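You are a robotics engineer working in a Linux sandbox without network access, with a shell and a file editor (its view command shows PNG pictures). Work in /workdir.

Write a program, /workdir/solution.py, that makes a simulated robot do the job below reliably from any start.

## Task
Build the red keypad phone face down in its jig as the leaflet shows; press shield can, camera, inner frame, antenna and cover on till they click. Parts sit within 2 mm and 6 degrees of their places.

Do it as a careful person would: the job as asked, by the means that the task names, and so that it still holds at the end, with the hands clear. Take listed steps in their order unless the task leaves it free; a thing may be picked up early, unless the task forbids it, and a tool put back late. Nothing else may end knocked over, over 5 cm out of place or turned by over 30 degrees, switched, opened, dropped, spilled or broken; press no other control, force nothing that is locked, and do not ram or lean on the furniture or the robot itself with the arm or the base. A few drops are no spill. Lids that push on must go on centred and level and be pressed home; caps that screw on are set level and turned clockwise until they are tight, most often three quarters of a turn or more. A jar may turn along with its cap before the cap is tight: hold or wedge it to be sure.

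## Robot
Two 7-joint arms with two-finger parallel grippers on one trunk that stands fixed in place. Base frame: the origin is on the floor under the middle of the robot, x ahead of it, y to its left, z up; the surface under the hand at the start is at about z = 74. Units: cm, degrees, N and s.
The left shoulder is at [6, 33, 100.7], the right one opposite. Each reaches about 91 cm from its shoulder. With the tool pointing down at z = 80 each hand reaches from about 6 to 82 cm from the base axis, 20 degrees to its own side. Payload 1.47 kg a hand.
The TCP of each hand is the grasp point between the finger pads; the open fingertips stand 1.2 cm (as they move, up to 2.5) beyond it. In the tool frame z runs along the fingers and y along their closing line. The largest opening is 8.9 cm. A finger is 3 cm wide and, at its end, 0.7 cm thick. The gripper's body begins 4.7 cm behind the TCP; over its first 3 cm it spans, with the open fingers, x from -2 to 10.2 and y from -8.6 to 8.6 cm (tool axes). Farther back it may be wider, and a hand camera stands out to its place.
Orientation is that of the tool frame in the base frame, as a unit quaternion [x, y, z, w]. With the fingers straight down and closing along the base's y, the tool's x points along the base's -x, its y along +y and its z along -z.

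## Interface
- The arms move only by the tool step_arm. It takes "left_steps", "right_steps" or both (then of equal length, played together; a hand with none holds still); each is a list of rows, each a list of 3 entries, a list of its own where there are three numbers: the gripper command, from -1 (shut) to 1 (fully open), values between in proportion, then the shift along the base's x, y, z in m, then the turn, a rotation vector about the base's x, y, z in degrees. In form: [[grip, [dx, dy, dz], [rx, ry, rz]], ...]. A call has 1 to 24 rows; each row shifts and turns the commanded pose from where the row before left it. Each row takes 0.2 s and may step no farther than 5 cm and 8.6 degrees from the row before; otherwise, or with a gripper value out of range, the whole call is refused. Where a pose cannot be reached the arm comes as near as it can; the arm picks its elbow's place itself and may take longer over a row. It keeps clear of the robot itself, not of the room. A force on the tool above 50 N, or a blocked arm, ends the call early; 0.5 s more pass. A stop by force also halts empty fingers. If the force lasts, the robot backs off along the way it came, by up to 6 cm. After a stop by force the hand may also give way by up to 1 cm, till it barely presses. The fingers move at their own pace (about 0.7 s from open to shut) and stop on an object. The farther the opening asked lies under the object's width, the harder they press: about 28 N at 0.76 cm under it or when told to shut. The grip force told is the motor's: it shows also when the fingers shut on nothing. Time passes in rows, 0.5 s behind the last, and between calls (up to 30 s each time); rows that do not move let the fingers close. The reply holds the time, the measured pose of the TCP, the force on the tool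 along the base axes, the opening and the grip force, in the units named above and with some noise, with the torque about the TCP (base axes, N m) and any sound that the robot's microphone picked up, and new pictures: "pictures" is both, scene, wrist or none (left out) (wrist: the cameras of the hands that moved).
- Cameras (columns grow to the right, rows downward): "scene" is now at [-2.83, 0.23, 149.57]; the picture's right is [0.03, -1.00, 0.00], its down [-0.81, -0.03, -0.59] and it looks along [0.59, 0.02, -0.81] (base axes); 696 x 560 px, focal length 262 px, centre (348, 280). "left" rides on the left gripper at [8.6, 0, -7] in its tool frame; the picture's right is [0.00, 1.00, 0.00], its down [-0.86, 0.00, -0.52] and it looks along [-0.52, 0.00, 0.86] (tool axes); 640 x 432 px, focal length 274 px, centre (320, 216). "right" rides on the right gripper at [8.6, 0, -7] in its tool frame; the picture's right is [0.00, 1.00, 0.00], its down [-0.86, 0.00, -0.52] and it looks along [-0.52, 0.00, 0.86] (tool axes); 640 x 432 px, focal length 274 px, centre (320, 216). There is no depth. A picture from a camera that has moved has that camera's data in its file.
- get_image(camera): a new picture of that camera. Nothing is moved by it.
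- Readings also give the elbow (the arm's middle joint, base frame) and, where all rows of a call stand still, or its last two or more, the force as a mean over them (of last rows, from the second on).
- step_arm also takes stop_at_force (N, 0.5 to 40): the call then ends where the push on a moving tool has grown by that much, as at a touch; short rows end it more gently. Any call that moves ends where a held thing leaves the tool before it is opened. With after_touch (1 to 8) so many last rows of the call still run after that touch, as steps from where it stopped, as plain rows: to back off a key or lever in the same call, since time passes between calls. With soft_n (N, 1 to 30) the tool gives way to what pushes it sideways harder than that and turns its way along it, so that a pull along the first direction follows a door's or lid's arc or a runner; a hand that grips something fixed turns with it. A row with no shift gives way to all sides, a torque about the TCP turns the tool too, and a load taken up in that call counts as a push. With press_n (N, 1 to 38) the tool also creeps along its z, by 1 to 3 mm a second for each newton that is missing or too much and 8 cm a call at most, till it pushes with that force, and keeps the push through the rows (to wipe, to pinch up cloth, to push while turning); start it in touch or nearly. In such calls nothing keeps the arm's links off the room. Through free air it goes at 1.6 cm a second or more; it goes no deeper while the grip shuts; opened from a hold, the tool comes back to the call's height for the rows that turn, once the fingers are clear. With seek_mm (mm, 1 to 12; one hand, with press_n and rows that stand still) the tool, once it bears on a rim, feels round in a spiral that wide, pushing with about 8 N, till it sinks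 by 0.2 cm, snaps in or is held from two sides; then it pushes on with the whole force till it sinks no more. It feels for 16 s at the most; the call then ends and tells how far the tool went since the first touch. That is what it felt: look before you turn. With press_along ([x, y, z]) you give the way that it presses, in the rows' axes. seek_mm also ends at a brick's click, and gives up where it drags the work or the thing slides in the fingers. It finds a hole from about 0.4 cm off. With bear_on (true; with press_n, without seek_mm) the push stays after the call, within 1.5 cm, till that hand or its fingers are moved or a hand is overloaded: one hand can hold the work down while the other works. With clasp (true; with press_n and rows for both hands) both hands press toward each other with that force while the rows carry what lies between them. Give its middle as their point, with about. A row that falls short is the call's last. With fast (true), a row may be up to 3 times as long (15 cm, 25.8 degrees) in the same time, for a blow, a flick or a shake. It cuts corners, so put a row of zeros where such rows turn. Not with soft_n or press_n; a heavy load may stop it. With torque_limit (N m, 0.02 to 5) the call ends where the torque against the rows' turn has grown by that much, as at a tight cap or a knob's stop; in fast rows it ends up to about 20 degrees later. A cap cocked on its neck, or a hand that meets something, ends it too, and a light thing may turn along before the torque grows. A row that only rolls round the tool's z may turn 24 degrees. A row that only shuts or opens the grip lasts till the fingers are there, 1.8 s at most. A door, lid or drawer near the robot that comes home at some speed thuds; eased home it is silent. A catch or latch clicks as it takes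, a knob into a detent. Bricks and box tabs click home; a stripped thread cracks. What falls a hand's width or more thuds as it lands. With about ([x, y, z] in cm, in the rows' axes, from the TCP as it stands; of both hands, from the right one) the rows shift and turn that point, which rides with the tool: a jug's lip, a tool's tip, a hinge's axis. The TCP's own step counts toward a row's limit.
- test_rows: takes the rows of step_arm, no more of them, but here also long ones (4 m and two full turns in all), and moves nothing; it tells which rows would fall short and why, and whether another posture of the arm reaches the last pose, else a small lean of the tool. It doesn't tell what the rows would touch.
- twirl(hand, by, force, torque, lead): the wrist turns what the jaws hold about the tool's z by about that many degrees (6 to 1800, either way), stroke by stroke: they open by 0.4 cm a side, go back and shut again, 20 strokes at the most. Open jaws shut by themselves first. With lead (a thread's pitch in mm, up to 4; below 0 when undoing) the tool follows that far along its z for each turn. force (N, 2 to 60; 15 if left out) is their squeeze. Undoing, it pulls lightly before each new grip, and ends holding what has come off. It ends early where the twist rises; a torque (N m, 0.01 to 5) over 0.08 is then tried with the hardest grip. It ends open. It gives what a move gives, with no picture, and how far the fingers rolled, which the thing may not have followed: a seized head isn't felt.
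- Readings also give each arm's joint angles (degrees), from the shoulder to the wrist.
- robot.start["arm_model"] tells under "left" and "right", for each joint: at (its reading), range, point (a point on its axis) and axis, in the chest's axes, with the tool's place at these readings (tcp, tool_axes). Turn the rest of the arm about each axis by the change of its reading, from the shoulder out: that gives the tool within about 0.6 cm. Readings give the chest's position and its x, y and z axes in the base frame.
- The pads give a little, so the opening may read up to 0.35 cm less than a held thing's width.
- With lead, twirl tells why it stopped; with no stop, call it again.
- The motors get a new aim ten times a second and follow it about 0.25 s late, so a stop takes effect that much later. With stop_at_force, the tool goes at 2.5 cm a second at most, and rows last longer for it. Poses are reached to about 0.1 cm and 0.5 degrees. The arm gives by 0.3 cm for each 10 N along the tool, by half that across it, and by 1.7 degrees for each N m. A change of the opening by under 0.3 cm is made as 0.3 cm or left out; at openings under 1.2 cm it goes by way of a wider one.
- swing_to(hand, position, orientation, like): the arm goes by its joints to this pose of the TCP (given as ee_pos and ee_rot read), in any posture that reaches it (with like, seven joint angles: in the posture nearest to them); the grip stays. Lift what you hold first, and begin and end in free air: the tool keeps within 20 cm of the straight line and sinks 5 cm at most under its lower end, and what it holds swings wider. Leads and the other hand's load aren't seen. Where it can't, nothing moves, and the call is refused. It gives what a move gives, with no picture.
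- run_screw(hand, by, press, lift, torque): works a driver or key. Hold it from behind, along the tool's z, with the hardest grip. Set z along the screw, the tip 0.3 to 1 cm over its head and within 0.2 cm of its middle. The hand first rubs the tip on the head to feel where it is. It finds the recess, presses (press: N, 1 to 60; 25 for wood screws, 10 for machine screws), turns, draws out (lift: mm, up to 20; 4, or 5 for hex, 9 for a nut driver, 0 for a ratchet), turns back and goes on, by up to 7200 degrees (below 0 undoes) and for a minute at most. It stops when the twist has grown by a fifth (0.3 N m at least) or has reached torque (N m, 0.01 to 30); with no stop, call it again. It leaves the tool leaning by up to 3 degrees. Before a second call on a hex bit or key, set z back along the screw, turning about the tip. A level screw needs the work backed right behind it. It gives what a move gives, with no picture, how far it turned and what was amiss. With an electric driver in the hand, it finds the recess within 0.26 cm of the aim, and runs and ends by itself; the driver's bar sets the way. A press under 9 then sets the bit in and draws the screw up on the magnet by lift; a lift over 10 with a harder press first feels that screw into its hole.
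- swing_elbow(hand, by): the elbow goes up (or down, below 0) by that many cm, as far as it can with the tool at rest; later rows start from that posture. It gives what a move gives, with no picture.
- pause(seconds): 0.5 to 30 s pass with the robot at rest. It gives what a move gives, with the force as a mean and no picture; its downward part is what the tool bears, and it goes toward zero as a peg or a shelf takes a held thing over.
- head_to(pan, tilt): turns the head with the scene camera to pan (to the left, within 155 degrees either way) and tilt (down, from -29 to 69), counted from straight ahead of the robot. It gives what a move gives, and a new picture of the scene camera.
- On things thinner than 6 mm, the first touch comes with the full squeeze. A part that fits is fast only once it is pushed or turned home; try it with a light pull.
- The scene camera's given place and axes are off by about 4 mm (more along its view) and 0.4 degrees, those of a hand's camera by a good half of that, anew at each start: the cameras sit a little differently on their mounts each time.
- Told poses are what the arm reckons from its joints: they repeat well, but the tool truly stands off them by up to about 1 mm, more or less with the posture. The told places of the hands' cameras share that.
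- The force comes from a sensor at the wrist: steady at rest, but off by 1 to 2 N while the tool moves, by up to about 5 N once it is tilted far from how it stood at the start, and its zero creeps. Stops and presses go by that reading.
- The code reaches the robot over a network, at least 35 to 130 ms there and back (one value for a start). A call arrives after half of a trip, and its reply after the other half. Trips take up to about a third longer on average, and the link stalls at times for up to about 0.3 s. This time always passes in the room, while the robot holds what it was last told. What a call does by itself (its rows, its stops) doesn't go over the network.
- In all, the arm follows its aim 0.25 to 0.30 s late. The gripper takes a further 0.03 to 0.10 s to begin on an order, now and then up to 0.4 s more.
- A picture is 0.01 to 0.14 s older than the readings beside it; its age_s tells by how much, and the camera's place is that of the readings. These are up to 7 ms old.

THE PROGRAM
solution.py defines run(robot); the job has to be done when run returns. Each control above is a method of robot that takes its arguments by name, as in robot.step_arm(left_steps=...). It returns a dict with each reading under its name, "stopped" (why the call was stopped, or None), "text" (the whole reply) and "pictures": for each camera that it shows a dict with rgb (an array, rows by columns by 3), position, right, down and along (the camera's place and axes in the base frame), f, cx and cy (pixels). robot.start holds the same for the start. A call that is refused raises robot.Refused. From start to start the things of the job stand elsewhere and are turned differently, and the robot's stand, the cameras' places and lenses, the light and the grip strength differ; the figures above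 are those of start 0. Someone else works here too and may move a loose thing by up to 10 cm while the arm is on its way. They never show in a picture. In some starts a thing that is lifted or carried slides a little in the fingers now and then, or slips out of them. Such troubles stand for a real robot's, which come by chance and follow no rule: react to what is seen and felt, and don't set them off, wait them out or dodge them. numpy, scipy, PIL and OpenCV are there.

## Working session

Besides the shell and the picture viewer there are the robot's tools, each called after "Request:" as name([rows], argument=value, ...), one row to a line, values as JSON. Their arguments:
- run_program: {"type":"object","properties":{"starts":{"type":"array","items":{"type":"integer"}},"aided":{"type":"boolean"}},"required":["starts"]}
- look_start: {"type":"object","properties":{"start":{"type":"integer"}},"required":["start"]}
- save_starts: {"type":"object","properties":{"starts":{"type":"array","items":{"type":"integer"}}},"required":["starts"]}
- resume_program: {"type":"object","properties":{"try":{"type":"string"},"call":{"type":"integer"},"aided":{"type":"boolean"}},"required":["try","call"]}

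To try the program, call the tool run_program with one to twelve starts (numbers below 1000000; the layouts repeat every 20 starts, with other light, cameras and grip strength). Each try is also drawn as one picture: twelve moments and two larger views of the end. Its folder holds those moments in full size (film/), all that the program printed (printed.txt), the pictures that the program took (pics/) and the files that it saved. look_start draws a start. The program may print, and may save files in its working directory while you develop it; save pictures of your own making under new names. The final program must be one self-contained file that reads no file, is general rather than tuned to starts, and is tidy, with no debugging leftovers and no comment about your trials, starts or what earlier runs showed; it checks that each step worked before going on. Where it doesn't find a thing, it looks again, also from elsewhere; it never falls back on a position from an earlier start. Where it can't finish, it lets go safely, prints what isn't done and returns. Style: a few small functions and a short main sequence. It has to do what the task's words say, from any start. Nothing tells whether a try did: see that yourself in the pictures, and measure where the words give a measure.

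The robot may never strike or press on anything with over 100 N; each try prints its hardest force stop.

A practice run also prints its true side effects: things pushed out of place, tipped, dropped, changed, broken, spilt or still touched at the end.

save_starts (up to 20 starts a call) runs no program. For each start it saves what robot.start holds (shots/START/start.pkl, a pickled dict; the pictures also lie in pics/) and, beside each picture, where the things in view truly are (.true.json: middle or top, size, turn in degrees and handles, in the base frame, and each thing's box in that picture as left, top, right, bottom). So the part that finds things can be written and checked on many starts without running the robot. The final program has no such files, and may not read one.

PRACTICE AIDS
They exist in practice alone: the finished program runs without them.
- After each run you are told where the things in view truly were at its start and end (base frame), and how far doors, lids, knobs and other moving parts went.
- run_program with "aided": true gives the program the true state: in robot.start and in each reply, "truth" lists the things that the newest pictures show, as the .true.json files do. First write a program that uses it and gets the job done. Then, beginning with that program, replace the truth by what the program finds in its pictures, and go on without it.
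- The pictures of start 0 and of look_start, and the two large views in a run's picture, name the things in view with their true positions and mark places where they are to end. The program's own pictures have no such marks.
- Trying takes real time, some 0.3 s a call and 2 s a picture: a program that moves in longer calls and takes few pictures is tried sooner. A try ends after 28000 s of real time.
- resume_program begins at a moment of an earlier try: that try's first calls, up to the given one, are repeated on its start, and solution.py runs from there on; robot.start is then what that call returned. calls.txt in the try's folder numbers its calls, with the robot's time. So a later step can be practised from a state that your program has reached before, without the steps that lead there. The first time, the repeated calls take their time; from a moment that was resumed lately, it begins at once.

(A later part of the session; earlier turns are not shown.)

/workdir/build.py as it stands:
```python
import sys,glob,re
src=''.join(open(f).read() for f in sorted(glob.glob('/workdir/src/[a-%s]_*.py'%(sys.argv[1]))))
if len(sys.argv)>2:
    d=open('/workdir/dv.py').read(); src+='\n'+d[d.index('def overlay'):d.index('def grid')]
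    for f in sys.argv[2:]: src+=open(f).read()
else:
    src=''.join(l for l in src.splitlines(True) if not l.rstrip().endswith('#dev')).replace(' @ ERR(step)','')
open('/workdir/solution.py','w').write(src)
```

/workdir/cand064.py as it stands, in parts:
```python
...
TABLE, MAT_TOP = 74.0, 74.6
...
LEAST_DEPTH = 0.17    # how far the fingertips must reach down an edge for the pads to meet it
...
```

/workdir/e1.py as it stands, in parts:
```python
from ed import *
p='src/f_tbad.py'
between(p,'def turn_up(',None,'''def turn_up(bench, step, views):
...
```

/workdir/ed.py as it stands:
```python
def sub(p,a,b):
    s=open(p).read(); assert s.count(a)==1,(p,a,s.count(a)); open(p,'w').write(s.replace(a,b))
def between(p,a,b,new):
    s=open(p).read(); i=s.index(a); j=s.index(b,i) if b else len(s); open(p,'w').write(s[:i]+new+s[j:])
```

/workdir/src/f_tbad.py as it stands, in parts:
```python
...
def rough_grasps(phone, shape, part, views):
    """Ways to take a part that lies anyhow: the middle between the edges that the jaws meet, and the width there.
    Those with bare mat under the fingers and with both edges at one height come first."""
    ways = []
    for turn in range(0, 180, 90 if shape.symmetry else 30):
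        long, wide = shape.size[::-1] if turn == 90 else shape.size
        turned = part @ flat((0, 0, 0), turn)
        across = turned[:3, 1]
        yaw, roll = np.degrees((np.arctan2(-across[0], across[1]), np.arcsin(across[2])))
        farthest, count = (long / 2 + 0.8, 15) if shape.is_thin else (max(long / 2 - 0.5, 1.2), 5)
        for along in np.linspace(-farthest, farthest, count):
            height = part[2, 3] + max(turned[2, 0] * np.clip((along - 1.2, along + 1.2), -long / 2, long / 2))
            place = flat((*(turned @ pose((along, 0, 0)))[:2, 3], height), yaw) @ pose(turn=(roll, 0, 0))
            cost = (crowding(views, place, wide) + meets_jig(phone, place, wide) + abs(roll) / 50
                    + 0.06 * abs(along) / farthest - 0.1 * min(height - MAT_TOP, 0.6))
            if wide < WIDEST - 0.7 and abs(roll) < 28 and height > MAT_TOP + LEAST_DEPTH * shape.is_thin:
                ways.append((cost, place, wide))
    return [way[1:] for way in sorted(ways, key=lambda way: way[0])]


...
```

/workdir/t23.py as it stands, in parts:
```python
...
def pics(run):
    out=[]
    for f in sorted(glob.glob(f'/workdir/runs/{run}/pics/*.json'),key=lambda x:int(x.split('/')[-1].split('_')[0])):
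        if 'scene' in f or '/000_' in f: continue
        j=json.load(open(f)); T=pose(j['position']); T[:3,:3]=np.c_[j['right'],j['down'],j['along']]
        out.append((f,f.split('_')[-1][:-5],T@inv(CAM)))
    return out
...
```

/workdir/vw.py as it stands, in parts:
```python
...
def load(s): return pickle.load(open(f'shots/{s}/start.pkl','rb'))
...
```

```bash
cd /workdir && cat src/c_vision.py src/c_wfind.py
```

```text
# ---------------------------------------------------------------- poses and pictures


def pose(position=(0, 0, 0), turn=(0, 0, 0)):
    """A 4 x 4 pose from a position and a rotation vector."""
    matrix = np.eye(4)
    matrix[:3, :3] = Rotation.from_rotvec(np.array(turn, float), degrees=True).as_matrix()
    matrix[:3, 3] = position
    return matrix


def flat(position, yaw=0.0):
    return pose(position, (0, 0, yaw))


def raised(place, by):
    return pose((0, 0, by)) @ place


def at_least(place, height):
    return raised(place, max(0, height - place[2, 3]))


def apart(one, other):
    return np.linalg.norm((one - other)[:2, 3])


def apply(matrix, points):
    return points @ matrix[:3, :3].T + matrix[:3, 3]


def turn_of(matrix):
    return Rotation.from_matrix(matrix[:3, :3]).as_rotvec(degrees=True)


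def yaw_of(matrix):
    return np.degrees(np.arctan2(matrix[1, 0], matrix[0, 0]))


def tilt_of(matrix):
    return np.degrees(np.arccos(np.clip(matrix[2, 2], -1, 1)))


inv = np.linalg.inv


class View:
    """A picture, its camera's pose, and boxes (pose, low corner, high corner) that block the sight."""

    def __init__(self, picture, mount=np.eye(4), blinds=(), hand=None):
        self.rgb = cv2.GaussianBlur(picture['rgb'].astype('f4'), (0, 0), 0.6)
        self.told = pose(picture['position'])
        self.told[:3, :3] = Rotation.from_matrix(np.c_[picture['right'], picture['down'], picture['along']]).as_matrix()
        self.camera = self.told @ mount
        self.focal, self.centre = picture['f'], np.array([picture['cx'], picture['cy']]) - 0.5
        self.blinds, self.hand = list(blinds), hand

    def behind(self, things):
        """The same view, with these shapes at their places blocking the sight as well."""
        view = copy.copy(self)
        view.blinds = self.blinds + [(place, shape.low - 0.1, shape.high + 0.1) for shape, place in things]
        return view

    def from_hand(self):
        """The same view in the frame of the hand that took it."""
        view, back = copy.copy(self), inv(self.hand)
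        view.camera, view.blinds = back @ self.camera, [(back @ place, *box) for place, *box in self.blinds]
        return view

    def project(self, points, camera=None):
        local = apply(inv(self.camera if camera is None else camera), points)
        return self.focal * local[..., :2] / np.maximum(local[..., 2:], 1e-3) + self.centre

    def sees(self, points):
        pixels = self.project(points)
        seen = ((pixels > 3) & (pixels < np.array(self.rgb.shape[1::-1]) - 4)).all(axis=-1)
        for frame, low, high in self.blinds:
            eye = apply(inv(frame), self.camera[:3, 3])
            ray = apply(inv(frame), points) - eye + 1e-9
            one, other = (np.moveaxis((corner - eye) / ray, -1, 0).copy() for corner in (low, high))
            enters, leaves = np.minimum(one, other).max(axis=0), np.maximum(one, other).min(axis=0)
            seen &= (enters > leaves) | (enters > 1) | (leaves < 0)
        return seen

    def sample(self, pixels, blur=0):
        pixels = pixels.astype('f4')
        rgb = cv2.GaussianBlur(self.rgb, (0, 0), blur) if blur else self.rgb
        return cv2.remap(rgb, pixels[..., 0], pixels[..., 1], cv2.INTER_LINEAR, borderMode=cv2.BORDER_REPLICATE)


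def visible_edges(shape, place, view):
    """The edge points that a view shows: in the part's frame, as pixels, their normals there, their numbers."""
    eye = apply(inv(place), view.camera[:3, 3])
    points = shape.points.copy()
    wall_shows = ((eye - points) * shape.normals).sum(axis=1) > 0
    points[:, 2] -= shape.depths * wall_shows
    numbers = np.flatnonzero(view.sees(apply(place, points)))
    points = points[numbers]
    pixels = view.project(apply(place, points))
    tangents = view.project(apply(place, points + 0.01 * np.cross((0, 0, 1), shape.normals[numbers]))) - pixels
    normals = tangents[:, ::-1] * (-1, 1) / np.linalg.norm(tangents, axis=1, keepdims=True)
    return points, pixels, normals, numbers


def edge_strength(view, pixels, normals, tones):
    """How fast the colour changes along the normals: in the print's sense, or in any for an outline."""
    change = view.sample(pixels + 0.7 * normals[:, None]) - view.sample(pixels - 0.7 * normals[:, None])
    printed = tones.any(axis=1)[:, None]
    return np.where(printed, np.einsum('ijk,ik->ij', change, tones), np.linalg.norm(change, axis=2))


def best_shift(shape, place, view, span):
    """The shift in pixels, up to span, that lays the part's edges best on those of the picture."""
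    _, pixels, normals, numbers = visible_edges(shape, place, view)
    if len(pixels) < 10 or not span:
        return np.zeros(2)
    shifts = np.mgrid[-span:span + 1, -span:span + 1].reshape(2, -1).T
    strength = edge_strength(view, pixels[:, None] + shifts, normals, shape.tones[numbers])
    return shifts[np.tanh(np.maximum(strength, 0) / 40).sum(axis=0).argmax()]


def match_edges(shape, place, view, reach, span=0):
    """Pairs edge points with the nearest strong edges of the picture, up to reach pixels off."""
    points, pixels, normals, numbers = visible_edges(shape, place, view)
    if not len(points):
        return points, pixels, normals, np.zeros(0), numbers
    pixels = pixels + best_shift(shape, place, view, span)
    offsets = np.arange(-reach - 0.5, reach + 0.6, 0.5)
    strength = edge_strength(view, pixels[:, None] + offsets[:, None] * normals[:, None], normals, shape.tones[numbers])
    before, here, after = strength[:, :-2], strength[:, 1:-1], strength[:, 2:]
    peaks = np.where((here > before) & (here >= after), here * np.exp(-(offsets[1:-1] / reach) ** 2), 0)
    best = np.arange(len(points)), peaks.argmax(axis=1)
    bend = np.minimum(before[best] - 2 * here[best] + after[best], -1e-6)
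    shift = offsets[1:-1][best[1]] + 0.25 * np.clip((before[best] - after[best]) / bend, -1, 1)
    weights = np.clip((here[best] - 6) / 24, 0, 1) * (peaks[best] > 0)
    return points, pixels + shift[:, None] * normals, normals, weights, numbers


def fit(shape, guess, views, spread, mount_spread=(0,) * 6, span=0):
    """Fits a pose to the views. spread tells how far it may lie from the guess (3 shifts, 3 turns, in
    the part's axes), mount_spread how far the camera may sit from where the views have it.
    Returns the pose, the share of edge points (or of the print's) that agree, and the change to the camera."""
    spread = np.r_[spread, mount_spread, [0.008] * 3 * len(views)]
    free = np.flatnonzero(spread)

    def unpack(values):
        full = np.zeros(len(spread))
        full[free] = values * spread[free]
        mount = pose(full[6:9], full[9:12])
        cameras = [pose(shake) @ camera @ mount for shake, camera in zip(full[12:].reshape(-1, 3), told)]
        return guess @ pose(full[:3], full[3:6]), cameras, mount

    def misses(values):
        place, cameras, _ = unpack(values)
        return np.concatenate([((view.project(apply(place, points), camera) - targets) * normals).sum(axis=1)
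                               for view, camera, (points, targets, normals, _, _) in zip(views, cameras, matches)])

    told = [view.camera for view in views]
    values = np.zeros(len(free))
    for reach, span in ((3, span), (3, 0), (2, 0), (1.5, 0), (1.5, 0)):
        place, cameras, _ = unpack(values)
        for view, camera in zip(views, cameras):
            view.camera = camera
        matches = [match_edges(shape, place, view, reach, span) for view in views]
        strengths = np.concatenate([match[3] for match in matches])
        miss = misses(values)
        slopes = np.array([misses(values + step) - miss for step in 1e-3 * np.eye(len(free))]).T / 1e-3
        step = np.zeros(len(free))
        for width in (4 * span + 0.25 * reach,) + (0.25 * reach,) * 4:
            weights = strengths / (1 + ((miss + slopes @ step) / width) ** 2) / 0.6 ** 2
            step = -np.linalg.solve(slopes.T * weights @ slopes + np.eye(len(free)), slopes.T * weights @ miss + values)
        values = values + step
    for view, camera in zip(views, told):
        view.camera = camera
    agree = (strengths > 0.1) & (np.abs(misses(values)) < 0.7)
    numbers = np.concatenate([match[4] for match in matches])
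    worth, printed = shape.worth[numbers], shape.tones[numbers].any(axis=1)
    place, _, mount = unpack(values)
    return place, min(agree @ worth / max(worth.sum(), 20), (agree[printed].sum() + 10) / (worth @ printed + 10)), mount


# ---------------------------------------------------------------- finding things in a picture


def top_view(view, level, scale, spread=1.3):
    """The level plane below a camera as seen from above: its colours, what of it is seen, and its points."""
    eye = view.camera[:3, 3]
    height = eye[2] - level
    steps = np.arange(-spread * height, spread * height, 1 / scale)
    points = np.stack(np.meshgrid(eye[0] + steps, eye[1] + steps, [level]), axis=-1)[:, :, 0]
    left, top, wide, high = cv2.boundingRect(view.sees(points[::4, ::4]).astype('u1'))
    points = points[4 * top:4 * (top + high) + 1, 4 * left:4 * (left + wide) + 1]
    return view.sample(view.project(points), blur=0.3 * view.focal / height / scale), view.sees(points), points


def blueness(image):
    return (image[..., 2] - image[..., 0]) / (image.mean(axis=-1) + 20)


def find_mat(view):
    """The middle of the largest blue area on the table, or None."""
    image, seen, points = top_view(view, TABLE, 1, 1.6)
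    blue = seen & (blueness(image) > 0.19)
    outlines = cv2.findContours(cv2.morphologyEx(blue.astype('u1'), cv2.MORPH_OPEN, np.ones((3, 3))),
                                cv2.RETR_EXTERNAL, cv2.CHAIN_APPROX_NONE)[0]
    outline = max(outlines, key=cv2.contourArea, default=None)
    if outline is None or cv2.contourArea(outline) < 800:
        return None
    column, row = cv2.minAreaRect(outline)[0]
    return points[round(row), round(column)]


def is_taken(views, points):
    """Which of these points on the mat are seen to be something else than bare mat."""
    seen = np.array([view.sees(points) for view in views])
    blue = [blueness(view.sample(view.project(points))) > np.percentile(blueness(view.rgb[::8, ::8]), 85) / 2
            for view in views]
    return seen.any(axis=0) & ~(seen & blue).any(axis=0)


def grid_on_mat(place, half):
    """Points 0.25 cm apart that fill a rectangle with this middle and half size."""
    steps = [np.linspace(-h, h, int(8 * h) + 1) for h in half]
    return apply(flat((*place[:2, 3], MAT_TOP), yaw_of(place)), np.stack(np.meshgrid(*steps, [0]), axis=-1)[:, :, 0])


def clutter(views, place, half):
    return is_taken(views, grid_on_mat(place, half)).mean()


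def layers_of(image):
    """Per pixel: the colour (brightness counts for less than hue), its square, and the direction of an edge."""
    colour = (image - 0.5 * image.mean(axis=2, keepdims=True)) / 100
    dx, dy = (cv2.Sobel(image, -1, *order, scale=1 / 8) for order in ((1, 0), (0, 1)))
    xx, yy, xy = ((one * other).sum(axis=2, keepdims=True) for one, other in ((dx, dx), (dy, dy), (dx, dy)))
    return np.dstack([colour, (colour ** 2).sum(axis=2), np.dstack([xx - yy, 2 * xy]) / (xx + yy + 64)])


def template(shape, yaw, scale):
    """Weights for the layers and a constant, which add up to 1 for a perfect likeness of the part."""
    half = int(np.linalg.norm(shape.size) / 2 * scale) + 7
    image = np.full((8 * half + 4, 8 * half + 4, 4), (*MAT, 0), 'u1')
    for polygon, colour, _, _ in shape.patches:
        corners = (polygon @ flat((0, 0, 0), yaw)[:2, :2].T * scale + half) * 4 + 1.5
        cv2.fillPoly(image, [np.round(corners).astype('i4')], (*colour, 255))
    image = cv2.resize(image, None, fx=0.25, fy=0.25, interpolation=cv2.INTER_AREA)
    image = cv2.GaussianBlur(image.astype('f4'), (0, 0), 0.7)
    layers, body = layers_of(image[..., :3].copy()), image[..., 3] ** 2
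    margin = (cv2.dilate(body, np.ones((11, 11))) > 1000) & (cv2.dilate(body, np.ones((3, 3))) < 1000)
    area = (body / body.sum() + 0.15 * margin / margin.sum()).astype('f4')[..., None]
    edges = layers[..., 4:] / (layers[..., 4:] ** 2).sum()
    return np.dstack([2 * layers[..., :3] * area, -area, edges]), -(layers[..., 3:4] * area).sum()


def best_matches(layers, seen, yaws, weights, constants):
    """The most promising pixels, found with the mean templates of a few sectors, and their scores by yaw."""
    layers = np.pad(layers, [(weights.shape[1] // 2,) * 2] * 2 + [(0, 0)], 'edge')
    sectors = yaws % 180 // 45
    means = [weights[sectors == sector].mean(axis=0) for sector in set(sectors)]
    rough = np.max([sum(cv2.matchTemplate(layers[..., k:k + 3], mean[..., k:k + 3], cv2.TM_CCORR) for k in (0, 3))
                    for mean in means], axis=0)
    spots = np.unravel_index(np.argsort(np.where(seen, -rough, np.inf), axis=None)[:800], seen.shape)
    windows = sliding_window_view(layers, weights.shape[1:])[spots]
    return spots, windows.reshape(len(windows), -1) @ weights.reshape(len(yaws), -1).T + constants


def sightings(shape, views, level):
    """Level poses of what looks like the part with its top near that level, the best first."""
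    scale = np.clip(18 / shape.size.max(), 3, 7)
    yaws = np.arange(0, shape.symmetry or 1, 5 if shape.size.max() > 8 else 10)
    weights, constants = map(np.array, zip(*(template(shape, yaw, scale) for yaw in yaws)))
    found = []
    for view in views:
        image, seen, points = top_view(view, level, scale)
        blue = blueness(image)
        mat = np.median(image[seen & (blue >= np.percentile(blue[seen], 90) - 0.12)], axis=0)
        layers = layers_of(np.where(seen[..., None], image / (mat + 1), 1) * np.array(MAT, 'f4'))
        spots, scores = best_matches(layers, seen, yaws, weights, constants)
        rays = points[spots] - view.camera[:3, 3]
        slant = (rays[:, :2] ** 2).sum(axis=1) / rays[:, 2] ** 2
        found += zip(scores.max(axis=1) - 0.05 * slant, points[spots], yaws[scores.argmax(axis=1)])
    distinct = []
    for score, point, yaw in sorted(found, key=lambda sighting: -sighting[0]):
        if score > 0.25 and all(np.linalg.norm(point - other[:3, 3]) > 2 for other in distinct):
            distinct.append(flat(point, yaw))
    return distinct


def solids_of(shape):
    return [np.vstack([np.insert(polygon, 2, level, axis=1) for level in (z, z - depth)])
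            for polygon, _, z, depth in shape.patches]


def silhouette(shape, place, eye, middle, scale, half):
    """A part's outline as it falls on the level plane through middle, seen from the eye."""
    image = np.zeros((2 * half + 1, 2 * half + 1), 'f4')
    for corners in solids_of(shape):
        rays = apply(place, corners) - eye
        points = (eye + rays * (middle[2] - eye[2]) / rays[:, 2:] - middle)[:, :2] * scale + half
        cv2.fillConvexPoly(image, cv2.convexHull(np.round(16 * points).astype('i4')), 1, shift=4)
    return image


def resting_poses(shape, middle, levels):
    """The ways in which the camera may lie: upright, on its side, on its lens's rim or on its lens."""
    corners = np.vstack(solids_of(shape))
    for tilt, period in ((0, 90), (90, 360), (117, 360), (178, 90)):
        for yaw in range(0, period, 10):
            place = flat(middle, yaw) @ pose(turn=(0, tilt, 0)) @ pose((0, 0, 0.2))
            yield from (raised(place, level - apply(place, corners)[:, 2].min()) for level in levels)


def fit_block(shape, rough, views, on_mat, scale=20, half=30, span=24):
    """The resting pose whose outline best covers what is not blue (on the mat) or dark, and how well, up to 1."""
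    middle, steps = np.r_[rough[:2, 3], MAT_TOP + 0.3], np.arange(-half - span, half + span + 1) / scale
    points = middle + np.stack(np.meshgrid(steps, steps, [0]), axis=-1)[:, :, 0]
    images = [view.sample(view.project(points)) @ np.array((-1, 0, 1) if on_mat else (1, 1, 1), 'f4') for view in views]
    masks = [np.clip((0.63 - image / np.median(image)) / 0.15, -1, 1) for image in images]
    results = []
    for place in resting_poses(shape, middle, [MAT_TOP] if on_mat else [TABLE, TABLE + 0.3, MAT_TOP]):
        outlines = [silhouette(shape, place, view.camera[:3, 3], middle, scale, half) for view in views]
        _, score, _, at = cv2.minMaxLoc(sum(cv2.matchTemplate(*pair, cv2.TM_CCORR) for pair in zip(masks, outlines)))
        results.append((score, pose((*(np.array(at) - span) / scale, 0)) @ place, score / np.sum(outlines)))
    log('   lies', [(int(r[0]), round(tilt_of(r[1])), int(np.degrees(np.arctan2(r[1][1, 2], r[1][0, 2])))) for r in sorted(results, key=lambda r: -r[0])[:6]])  #dev
    return max(results, key=lambda result: result[0])[1:]
```

```bash
cd /workdir && cat > e2.py <<'EOF'
from ed import *
sub('src/f_tbad.py','and height > MAT_TOP + LEAST_DEPTH * shape.is_thin:','and (height > MAT_TOP + LEAST_DEPTH or not shape.is_thin):')
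EOF
python e2.py; python build.py g && python -c "import solution" && wc -l solution.py && awk 'length>120' solution.py; grep -n "log(\|show(\|DEV\|ERR\|truth\|#dev\|time\." solution.py; cp solution.py cand064.py; rm -rf src_old064; cp -r src src_old064
```

```text
1344 solution.py
```

Request:
run_program(starts=[91,97,100,102,104,105,107,109,113,115,116,118], aided=false)

```text
start 91: the program ran to its end; ended at 987 s after 653 calls; force stops 0; side effects: none; picture: runs/064_start91/film.png
truly, at the start (base frame, cm): gold earpiece middle [42.0, -19.5, 75.5], turned -90.0 degrees; small screen middle [31.0, 17.5, 75.5], turned -90.0 degrees; white keymat middle [33.0, -11.5, 75.5], turned -90.0 degrees; green main board middle [44.5, 17.5, 75.5], turned -90.0 degrees; blue vibration motor middle [49.0, -19.5, 75.6], turned -90.0 degrees; yellow sim card middle [34.5, -20.0, 75.3], turned -90.0 degrees; round loudspeaker middle [42.0, -11.5, 75.5], turned -90.0 degrees; white battery pack middle [31.0, 9.0, 75.5], turned -90.0 degrees; shield can middle [49.0, -11.5, 75.2], turned -90.0 degrees; square camera middle [26.7, -1.1, 75.0], turned -139.0 degrees; grey inner frame middle [48.0, 9.7, 75.0], turned 82.0 degrees; orange antenna middle [49.0, -27.0, 75.5], turned -90.0 degrees; red battery cover middle [51.4, 32.5, 75.1], turned 64.0 degrees; red face shell middle [44.0, -1.0, 75.9], turned -90.0 degrees; blue job board middle [40.0, -1.0, 75.9], turned -90.0 degrees; keypad phone leaflet middle [70.6, -3.4, 87.3], turned -93.0 degrees
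truly, at the end (base frame, cm): green main board middle [44.0, -1.0, 76.0], turned -90.0 degrees; blue vibration motor middle [47.9, -2.7, 76.2], turned -90.0 degrees; round loudspeaker middle [39.6, -0.6, 76.6], turned -90.0 degrees; white battery pack middle [44.0, -1.0, 76.7], turned -90.0 degrees; square camera middle [48.1, -1.0, 76.4], turned -180.0 degrees; grey inner frame middle [44.0, -1.0, 76.3], turned -90.0 degrees; orange antenna middle [49.4, -1.4, 76.7], turned -90.0 degrees; red battery cover middle [44.0, -1.0, 76.4], turned -90.0 degrees; white usb lead middle [48.7, 60.3, 74.2]; white wide usb plug middle [46.6, 69.7, 74.4], turned 0.0 degrees; white small usb plug middle [50.8, 69.7, 74.4], turned 0.0 degrees
The phone is built.

start 97: the program ran to its end; ended at 1033 s after 686 calls; force stops 0; side effects: none; picture: runs/064_start97/film.png
truly, at the start (base frame, cm): gold earpiece middle [67.0, -24.5, 75.5], turned -90.0 degrees; small screen middle [56.0, 12.5, 75.5], turned -90.0 degrees; white keymat middle [58.0, -16.5, 75.5], turned -90.0 degrees; green main board middle [69.5, 12.5, 75.5], turned -90.0 degrees; blue vibration motor middle [74.0, -24.5, 75.6], turned -90.0 degrees; yellow sim card middle [59.5, -25.0, 75.3], turned -90.0 degrees; round loudspeaker middle [67.0, -16.5, 75.5], turned -90.0 degrees; white battery pack middle [56.0, 4.0, 75.5], turned -90.0 degrees; shield can middle [74.0, -16.5, 75.2], turned -90.0 degrees; square camera middle [53.6, -10.8, 75.0], turned -165.0 degrees; grey inner frame middle [69.5, 4.0, 75.0], turned -90.0 degrees; orange antenna middle [74.0, -32.0, 75.5], turned -90.0 degrees; red battery cover middle [60.8, 24.7, 75.4], turned 131.0 degrees; blue job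 board middle [65.0, -6.0, 75.9], turned -90.0 degrees; red face shell middle [69.0, -6.0, 75.9], turned -90.0 degrees
truly, at the end (base frame, cm): red battery cover middle [68.0, -5.7, 76.4], turned -89.0 degrees; white usb lead middle [73.7, 55.3, 74.2]; white wide usb plug middle [71.6, 64.8, 74.4], turned 0.0 degrees
The phone is built.

start 100: the program ran to its end; ended at 1049 s after 710 calls; force stops 0; side effects: none; picture: runs/064_start100/film.png
truly, at the start (base frame, cm): gold earpiece middle [52.0, -24.5, 75.5], turned -90.0 degrees; small screen middle [41.0, 12.5, 75.5], turned -90.0 degrees; white keymat middle [43.0, -16.5, 75.5], turned -90.0 degrees; green main board middle [54.5, 12.5, 75.5], turned -90.0 degrees; blue vibration motor middle [59.0, -24.5, 75.6], turned -90.0 degrees; yellow sim card middle [44.5, -25.0, 75.3], turned -90.0 degrees; round loudspeaker middle [52.0, -16.5, 75.5], turned -90.0 degrees; white battery pack middle [41.0, 4.0, 75.5], turned -90.0 degrees; shield can middle [59.0, -16.5, 75.2], turned -90.0 degrees; square camera middle [66.5, -22.1, 74.8], turned 137.0 degrees; grey inner frame middle [54.5, 4.0, 75.0], turned -90.0 degrees; orange antenna middle [59.0, -32.0, 75.5], turned -90.0 degrees; red battery cover middle [49.9, 25.2, 75.4], turned 81.0 degrees; blue job board middle [50.0, -6.0, 75.9], turned -90.0 degrees; red face shell middle [54.0, -6.0, 75.9], turned -90.0 degrees; keypad phone leaflet middle [79.3, -5.4, 87.3], turned -91.0 degrees
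truly, at the end (base frame, cm): red battery cover middle [54.0, -6.0, 76.4], turned -90.0 degrees; white usb lead middle [58.7, 55.3, 74.2]; white wide usb plug middle [56.6, 64.8, 74.4], turned 0.0 degrees; white small usb plug middle [60.8, 64.7, 74.4], turned 0.0 degrees
sim card: it slipped out of the fingers
The phone is built.

start 102: the program ran to its end; ended at 1071 s after 707 calls; force stops 0; side effects: none; picture: runs/064_start102/film.png
truly, at the start (base frame, cm): gold earpiece middle [47.0, -24.5, 75.5], turned -90.0 degrees; small screen middle [36.0, 12.5, 75.5], turned -90.0 degrees; white keymat middle [38.0, -16.5, 75.5], turned -90.0 degrees; green main board middle [49.5, 12.5, 75.5], turned -90.0 degrees; blue vibration motor middle [54.0, -24.5, 75.6], turned -90.0 degrees; yellow sim card middle [39.5, -25.0, 75.3], turned -90.0 degrees; round loudspeaker middle [47.0, -16.5, 75.5], turned -90.0 degrees; white battery pack middle [36.0, 4.0, 75.5], turned -90.0 degrees; shield can middle [54.0, -16.5, 75.2], turned -90.0 degrees; square camera middle [33.7, -8.9, 75.0], turned -37.0 degrees; grey inner frame middle [49.5, 4.0, 75.0], turned -90.0 degrees; orange antenna middle [54.0, -32.0, 75.5], turned -90.0 degrees; red battery cover middle [46.4, 26.0, 75.4], turned 180.0 degrees; blue job board middle [45.0, -6.0, 75.9], turned -90.0 degrees; red face shell middle [49.0, -6.0, 75.9], turned -90.0 degrees; keypad phone leaflet middle [73.6, 4.4, 87.3], turned -88.0 degrees
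truly, at the end (base frame, cm): red battery cover middle [49.0, -6.0, 76.4], turned -90.0 degrees; white usb lead middle [53.7, 55.3, 74.2]; white wide usb plug middle [51.6, 64.8, 74.4], turned 0.0 degrees; white small usb plug middle [55.8, 64.7, 74.4], turned 0.0 degrees
screen: it slipped out of the fingers
loudspeaker: it slipped out of the fingers
The phone is built.

start 104: the program ran to its end; ended at 1344 s after 839 calls; force stops 0; side effects: none; picture: runs/064_start104/film.png
truly, at the start (base frame, cm): gold earpiece middle [42.0, -9.5, 75.5], turned -90.0 degrees; small screen middle [31.0, 27.5, 75.5], turned -90.0 degrees; white keymat middle [33.0, -1.5, 75.5], turned -90.0 degrees; green main board middle [44.5, 27.5, 75.5], turned -90.0 degrees; blue vibration motor middle [49.0, -9.5, 75.6], turned -90.0 degrees; yellow sim card middle [34.5, -10.0, 75.3], turned -90.0 degrees; round loudspeaker middle [42.0, -1.5, 75.5], turned -90.0 degrees; white battery pack middle [31.0, 19.0, 75.5], turned -90.0 degrees; shield can middle [49.0, -1.5, 75.2], turned -90.0 degrees; square camera middle [26.4, -8.9, 75.0], turned -42.0 degrees; grey inner frame middle [51.7, 36.6, 75.0], turned -71.0 degrees; orange antenna middle [49.0, -17.0, 75.5], turned -90.0 degrees; red battery cover middle [33.2, 38.1, 75.4], turned -153.0 degrees; red face shell middle [44.0, 9.0, 75.9], turned -90.0 degrees; blue job board middle [40.0, 9.0, 75.9], turned -90.0 degrees; keypad phone leaflet middle [68.8, 6.1, 87.3], turned -91.0 degrees
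truly, at the end (base frame, cm): red battery cover middle [44.0, 9.0, 76.4], turned -90.0 degrees; white usb lead middle [48.7, 70.3, 74.2]; white wide usb plug middle [46.6, 79.7, 74.4], turned 0.0 degrees; white small usb plug middle [50.8, 79.7, 74.4], turned 0.0 degrees
sim card: it slipped out of the fingers
battery: it slipped out of the fingers
The phone is built.

start 105: the program ran to its end; ended at 983 s after 657 calls; force stops 0; side effects: none; picture: runs/064_start105/film.png
truly, at the start (base frame, cm): gold earpiece middle [57.0, -24.5, 75.5], turned -90.0 degrees; small screen middle [46.0, 12.5, 75.5], turned -90.0 degrees; white keymat middle [48.0, -16.5, 75.5], turned -90.0 degrees; green main board middle [59.5, 12.5, 75.5], turned -90.0 degrees; blue vibration motor middle [64.0, -24.5, 75.6], turned -90.0 degrees; yellow sim card middle [49.5, -25.0, 75.3], turned -90.0 degrees; round loudspeaker middle [57.0, -16.5, 75.5], turned -90.0 degrees; white battery pack middle [46.0, 4.0, 75.5], turned -90.0 degrees; shield can middle [64.0, -16.5, 75.2], turned -90.0 degrees; square camera middle [43.3, -6.2, 75.0], turned 83.0 degrees; grey inner frame middle [59.5, 4.0, 75.0], turned -90.0 degrees; orange antenna middle [64.0, -32.0, 75.5], turned -90.0 degrees; red battery cover middle [63.8, 28.5, 75.3], turned -179.0 degrees; blue job board middle [55.0, -6.0, 75.9], turned -90.0 degrees; red face shell middle [59.0, -6.0, 75.9], turned -90.0 degrees
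truly, at the end (base frame, cm): red battery cover middle [59.0, -6.0, 76.4], turned -90.0 degrees; white usb lead middle [63.7, 55.3, 74.2]; white wide usb plug middle [61.6, 64.8, 74.4], turned 0.0 degrees; white small usb plug middle [65.8, 64.7, 74.4], turned 0.0 degrees
The phone is built.

start 107: the program ran to its end; ended at 1166 s after 751 calls; force stops 0; side effects: none; picture: runs/064_start107/film.png
truly, at the start (base frame, cm): gold earpiece middle [42.0, -14.5, 75.5], turned -90.0 degrees; small screen middle [31.0, 22.5, 75.5], turned -90.0 degrees; white keymat middle [33.0, -6.5, 75.5], turned -90.0 degrees; green main board middle [44.5, 22.5, 75.5], turned -90.0 degrees; blue vibration motor middle [49.0, -14.5, 75.6], turned -90.0 degrees; yellow sim card middle [34.5, -15.0, 75.3], turned -90.0 degrees; round loudspeaker middle [42.0, -6.5, 75.5], turned -90.0 degrees; white battery pack middle [31.0, 14.0, 75.5], turned -90.0 degrees; shield can middle [49.0, -6.5, 75.2], turned -90.0 degrees; grey inner frame middle [48.3, 13.7, 75.0], turned -103.0 degrees; orange antenna middle [49.0, -22.0, 75.5], turned -90.0 degrees; red battery cover middle [44.6, 34.1, 75.4], turned 69.0 degrees; red face shell middle [44.0, 4.0, 75.9], turned -90.0 degrees; blue job board middle [40.0, 4.0, 75.9], turned -90.0 degrees; keypad phone leaflet middle [70.7, 1.6, 87.3], turned -98.0 degrees; white usb lead middle [48.7, 65.3, 74.2]
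truly, at the end (base frame, cm): red battery cover middle [44.0, 4.0, 76.4], turned -90.0 degrees; white usb lead middle [48.7, 65.3, 74.2]; white wide usb plug middle [46.6, 74.7, 74.4], turned 0.0 degrees; white small usb plug middle [50.8, 74.7, 74.4], turned 0.0 degrees
keymat: it slipped out of the fingers
The phone is built.

start 109: the program ran to its end; ended at 1101 s after 707 calls; force stops 0; side effects: none; picture: runs/064_start109/film.png
truly, at the start (base frame, cm): gold earpiece middle [42.0, -29.5, 75.5], turned -90.0 degrees; small screen middle [31.0, 7.5, 75.5], turned -90.0 degrees; white keymat middle [33.0, -21.5, 75.5], turned -90.0 degrees; green main board middle [44.5, 7.5, 75.5], turned -90.0 degrees; blue vibration motor middle [49.0, -29.5, 75.6], turned -90.0 degrees; yellow sim card middle [34.5, -30.0, 75.3], turned -90.0 degrees; round loudspeaker middle [42.0, -21.5, 75.5], turned -90.0 degrees; white battery pack middle [31.0, -1.0, 75.5], turned -90.0 degrees; shield can middle [49.0, -21.5, 75.2], turned -90.0 degrees; square camera middle [52.7, -33.5, 75.0], turned -12.0 degrees; grey inner frame middle [47.9, 22.6, 75.0], turned -148.0 degrees; orange antenna middle [49.0, -37.0, 75.5], turned -90.0 degrees; red battery cover middle [32.2, 16.9, 75.4], turned 111.0 degrees; red face shell middle [44.0, -11.0, 75.9], turned -90.0 degrees; blue job board middle [40.0, -11.0, 75.9], turned -90.0 degrees; keypad phone leaflet middle [70.6, -10.8, 87.3], turned -93.0 degrees
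truly, at the end (base frame, cm): green main board middle [44.1, -11.0, 76.0], turned -90.0 degrees; blue vibration motor middle [48.0, -12.6, 76.2], turned -90.0 degrees; yellow sim card middle [44.9, -11.0, 76.1], turned -90.0 degrees; round loudspeaker middle [39.6, -10.6, 76.6], turned -90.0 degrees; square camera middle [48.2, -10.9, 76.4], turned 1.0 degrees; grey inner frame middle [44.0, -11.0, 76.3], turned -90.0 degrees; red battery cover middle [44.0, -11.0, 76.4], turned -90.0 degrees; white usb lead middle [48.7, 50.3, 74.2]; white wide usb plug middle [46.6, 59.8, 74.4], turned 0.0 degrees; white small usb plug middle [50.8, 59.7, 74.4], turned 0.0 degrees; red face shell middle [44.0, -11.0, 75.9], turned -90.0 degrees
The phone is built.

start 113: the program ran to its end; ended at 1084 s after 737 calls; force stops 0; side effects: none; picture: runs/064_start113/film.png
truly, at the start (base frame, cm): gold earpiece middle [47.0, -19.5, 75.5], turned -90.0 degrees; small screen middle [36.0, 17.5, 75.5], turned -90.0 degrees; white keymat middle [38.0, -11.5, 75.5], turned -90.0 degrees; green main board middle [49.5, 17.5, 75.5], turned -90.0 degrees; blue vibration motor middle [54.0, -19.5, 75.6], turned -90.0 degrees; yellow sim card middle [39.5, -20.0, 75.3], turned -90.0 degrees; round loudspeaker middle [47.0, -11.5, 75.5], turned -90.0 degrees; white battery pack middle [36.0, 9.0, 75.5], turned -90.0 degrees; shield can middle [54.0, -11.5, 75.2], turned -90.0 degrees; square camera middle [60.4, -26.1, 75.0], turned 168.0 degrees; grey inner frame middle [49.5, 9.0, 75.0], turned -90.0 degrees; orange antenna middle [54.0, -27.0, 75.5], turned -90.0 degrees; red battery cover middle [46.8, 28.8, 75.4], turned 50.0 degrees; red face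 shell middle [49.0, -1.0, 75.9], turned -90.0 degrees; blue job board middle [45.0, -1.0, 75.9], turned -90.0 degrees; keypad phone leaflet middle [74.5, -6.9, 87.3], turned -87.0 degrees
truly, at the end (base frame, cm): red battery cover middle [49.0, -1.0, 76.4], turned -90.0 degrees; white usb lead middle [53.7, 60.3, 74.2]; white wide usb plug middle [51.6, 69.8, 74.4], turned 0.0 degrees
The phone is built.

start 115: the program ran to its end; ended at 1491 s after 1003 calls; force stops 0; side effects: none; picture: runs/064_start115/film.png
truly, at the start (base frame, cm): gold earpiece middle [57.0, -24.5, 75.5], turned -90.0 degrees; small screen middle [46.0, 12.5, 75.5], turned -90.0 degrees; white keymat middle [48.0, -16.5, 75.5], turned -90.0 degrees; green main board middle [59.5, 12.5, 75.5], turned -90.0 degrees; blue vibration motor middle [64.0, -24.5, 75.6], turned -90.0 degrees; yellow sim card middle [49.5, -25.0, 75.3], turned -90.0 degrees; round loudspeaker middle [57.0, -16.5, 75.5], turned -90.0 degrees; white battery pack middle [46.0, 4.0, 75.5], turned -90.0 degrees; shield can middle [64.0, -16.5, 75.2], turned -90.0 degrees; square camera middle [68.8, -17.2, 75.0], turned -45.0 degrees; grey inner frame middle [59.5, 4.0, 75.0], turned -90.0 degrees; orange antenna middle [64.0, -32.0, 75.5], turned -90.0 degrees; red battery cover middle [57.2, 23.7, 75.4], turned 71.0 degrees; blue job board middle [55.0, -6.0, 75.9], turned -90.0 degrees; red face shell middle [59.0, -6.0, 75.9], turned -90.0 degrees
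truly, at the end (base frame, cm): red battery cover middle [59.0, -6.0, 76.4], turned -90.0 degrees; white usb lead middle [63.7, 55.3, 74.2]; white wide usb plug middle [61.6, 64.8, 74.4], turned 0.0 degrees; white small usb plug middle [65.8, 64.7, 74.4], turned 0.0 degrees
keymat: it slipped out of the fingers
screen: it slipped out of the fingers
camera: it slipped out of the fingers
camera: the fingers missed it
camera: the fingers missed it
camera: the fingers missed it
camera: the fingers missed it
battery: it slipped out of the fingers
battery: it slipped out of the fingers
The phone is built.

start 116: the program ran to its end; ended at 1401 s after 913 calls; force stops 0; side effects: none; picture: runs/064_start116/film.png
truly, at the start (base frame, cm): gold earpiece middle [42.0, -9.5, 75.5], turned -90.0 degrees; small screen middle [31.0, 27.5, 75.5], turned -90.0 degrees; white keymat middle [33.0, -1.5, 75.5], turned -90.0 degrees; green main board middle [44.5, 27.5, 75.5], turned -90.0 degrees; blue vibration motor middle [49.0, -9.5, 75.6], turned -90.0 degrees; yellow sim card middle [34.5, -10.0, 75.3], turned -90.0 degrees; round loudspeaker middle [42.0, -1.5, 75.5], turned -90.0 degrees; white battery pack middle [31.0, 19.0, 75.5], turned -90.0 degrees; shield can middle [49.0, -1.5, 75.2], turned -90.0 degrees; square camera middle [57.3, -21.4, 74.4], turned -177.0 degrees; grey inner frame middle [44.5, 19.0, 75.0], turned -90.0 degrees; orange antenna middle [49.0, -17.0, 75.5], turned -90.0 degrees; red battery cover middle [40.7, 38.0, 75.4], turned -117.0 degrees; red face shell middle [44.0, 9.0, 75.9], turned -90.0 degrees; keypad phone leaflet middle [69.9, 1.3, 87.3], turned -93.0 degrees; blue job board middle [40.0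, 9.0, 75.9], turned -90.0 degrees
truly, at the end (base frame, cm): red battery cover middle [44.0, 9.0, 76.4], turned -90.0 degrees; white usb lead middle [48.7, 70.3, 74.2]; white wide usb plug middle [46.6, 79.8, 74.4], turned 0.0 degrees; white small usb plug middle [50.8, 79.7, 74.4], turned 0.0 degrees
earpiece: it slipped out of the fingers
sim card: it slipped out of the fingers
motor: it was not felt in its place
The phone is built.

start 118: the program ran to its end; ended at 1010 s after 694 calls; force stops 0; side effects: none; picture: runs/064_start118/film.png
truly, at the start (base frame, cm): gold earpiece middle [42.0, -19.5, 75.5], turned -90.0 degrees; small screen middle [31.0, 17.5, 75.5], turned -90.0 degrees; white keymat middle [33.0, -11.5, 75.5], turned -90.0 degrees; green main board middle [44.5, 17.5, 75.5], turned -90.0 degrees; blue vibration motor middle [49.0, -19.5, 75.6], turned -90.0 degrees; yellow sim card middle [34.5, -20.0, 75.3], turned -90.0 degrees; round loudspeaker middle [42.0, -11.5, 75.5], turned -90.0 degrees; white battery pack middle [31.0, 9.0, 75.5], turned -90.0 degrees; shield can middle [49.0, -11.5, 75.2], turned -90.0 degrees; square camera middle [39.7, -15.6, 75.0], turned -101.0 degrees; grey inner frame middle [44.5, 9.0, 75.0], turned -90.0 degrees; orange antenna middle [49.0, -27.0, 75.5], turned -90.0 degrees; red battery cover middle [41.8, 30.1, 75.4], turned -72.0 degrees; red face shell middle [44.0, -1.0, 75.9], turned -90.0 degrees; blue job board middle [40.0, -1.0, 75.9], turned -90.0 degrees; keypad phone leaflet middle [70.5, 4.0, 87.3], turned -95.0 degrees
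truly, at the end (base frame, cm): red battery cover middle [44.0, -1.0, 76.4], turned -90.0 degrees; white usb lead middle [48.7, 60.3, 74.2]; white wide usb plug middle [46.6, 69.8, 74.4], turned 0.0 degrees; white small usb plug middle [50.8, 69.7, 74.4], turned 0.0 degrees
The phone is built.
```

```bash
cd /workdir && ls runs/064_start116 && ls runs/064_start116/pics | wc -l && ls runs/064_start116/pics | tail -n 6 && tail -n 12 runs/064_start116/calls.txt | cut -c1-200; cat runs/064_start116/pics/$(ls runs/064_start116/pics | grep json | tail -n 1) | head -40; cat mo.py | head -30
```

```text
calls.txt
film
film.png
pics
printed.txt
solution.py
308
944_left.json
944_left.png
957_left.json
957_left.png
959_left.json
959_left.png
902 1383.9 s step_arm
903 1386.1 s step_arm
904 1388.3 s step_arm
905 1389.7 s step_arm
906 1391.0 s step_arm
907 1392.4 s step_arm
908 1394.4 s step_arm
909 1395.8 s step_arm
910 1397.2 s step_arm
911 1399.4 s swing_to
912 1400.4 s step_arm
913 1401.3 s swing_to
{"position": [35.43, 9.1, 89.22], "right": [0.0006, 1.0, 0.0026], "down": [0.8567, -0.0019, 0.5159], "along": [0.5159, 0.002, -0.8567], "f": 274.1, "cx": 320.0, "cy": 216.0, "age_s": 0.036}import sys,glob,cv2,numpy as np
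fs=[f for p in sys.argv[2:] for f in sorted(glob.glob('/workdir/runs/'+p))]; n=int(sys.argv[1]); ims=[]
for f in fs:
    im=cv2.imread(f); im=cv2.resize(im,(int(im.shape[1]*300/im.shape[0]),300),interpolation=cv2.INTER_AREA); im=im[:,:600]; im=np.pad(im,((0,0),(0,600-im.shape[1]),(0,0)))
    cv2.putText(im,f.split('start')[1][:40],(3,14),0,.5,(0,255,255),1); ims.append(im)
ims+=[np.zeros_like(ims[0])]*(-len(ims)%n)
cv2.imwrite('/workdir/v/a.png',np.vstack([np.hstack(ims[i:i+n]) for i in range(0,len(ims),n)])); print(len(fs))
```

```bash
cd /workdir && cat > chk.py <<'EOF'
import sys,glob,json,cv2,numpy as np
def pics(d):
    out=[]
    for f in sorted(glob.glob(d+'/pics/*.json'),key=lambda f:int(f.split('/')[-1].split('_')[0])):
        if 'scene' in f or 'true' in f: continue
        j=json.load(open(f)); R=np.c_[j['right'],j['down'],j['along']]
        # tool axes from the camera's
        z=-0.516*R[:,1]+0.857*R[:,2]; x=-0.857*R[:,1]-0.516*R[:,2]
        out.append((f[:-4]+'png',j,R,np.array(j['position'])-8.6*x+7*z))
    return out
def top(p,ph,z,s=30):
    f,j,R,_=p; xs=np.arange(7.2,-7.2,-1/s); ys=np.arange(3.4,-3.4,-1/s)
    P=np.stack(np.meshgrid(ph[1]+ys,ph[0]+xs),-1)[...,::-1]; P=np.dstack([P,np.full(P.shape[:2],z)])
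    L=(P-j['position'])@R; uv=(j['f']*L[...,:2]/L[...,2:]+[j['cx']-.5,j['cy']-.5]).astype('f4')
    return cv2.remap(cv2.imread(f),uv[...,0],uv[...,1],cv2.INTER_CUBIC)
rows=[[],[],[],[]]
for d in sorted(glob.glob('runs/%s_start*'%sys.argv[1]),key=lambda d:int(d.split('start')[1])):
    P=pics(d); ph=P[-1][3]
    def last(dx,dy,z,tol=.12):
        c=[p for p in P if np.hypot(p[3][0]-ph[0]-dx,p[3][1]-ph[1]-dy)<.4 and abs(p[3][2]-z)<tol]
        return c[-1] if c else P[0]
    z0=ph[2]-5-.73-.49-.52
    for row,(dx,dy,h) in zip(rows,((5.22,0,.39),(3.9,-1.7,.52+.61),(0,0,.52+.49+.52),(0,0,.52+.49+.73))):
        im=top(last(dx,dy,z0+5+h,.09),ph,z0+h-.15); cv2.putText(im,d.split('start')[1],(3,16),0,.6,(0,255,255),2); row.append(im)
n=len(rows[0])
for k,(a,b) in enumerate(((0,n//2),(n//2,n))):
    cv2.imwrite('v/chk%d.png'%k,np.vstack([np.hstack(r[a:b]) for r in rows[:3]]))
cv2.imwrite('v/chk2.png',np.vstack([np.hstack(rows[3][:n//2]),np.hstack(rows[3][n//2:])]))
EOF
python chk.py 064
```

```text
(no output)
```

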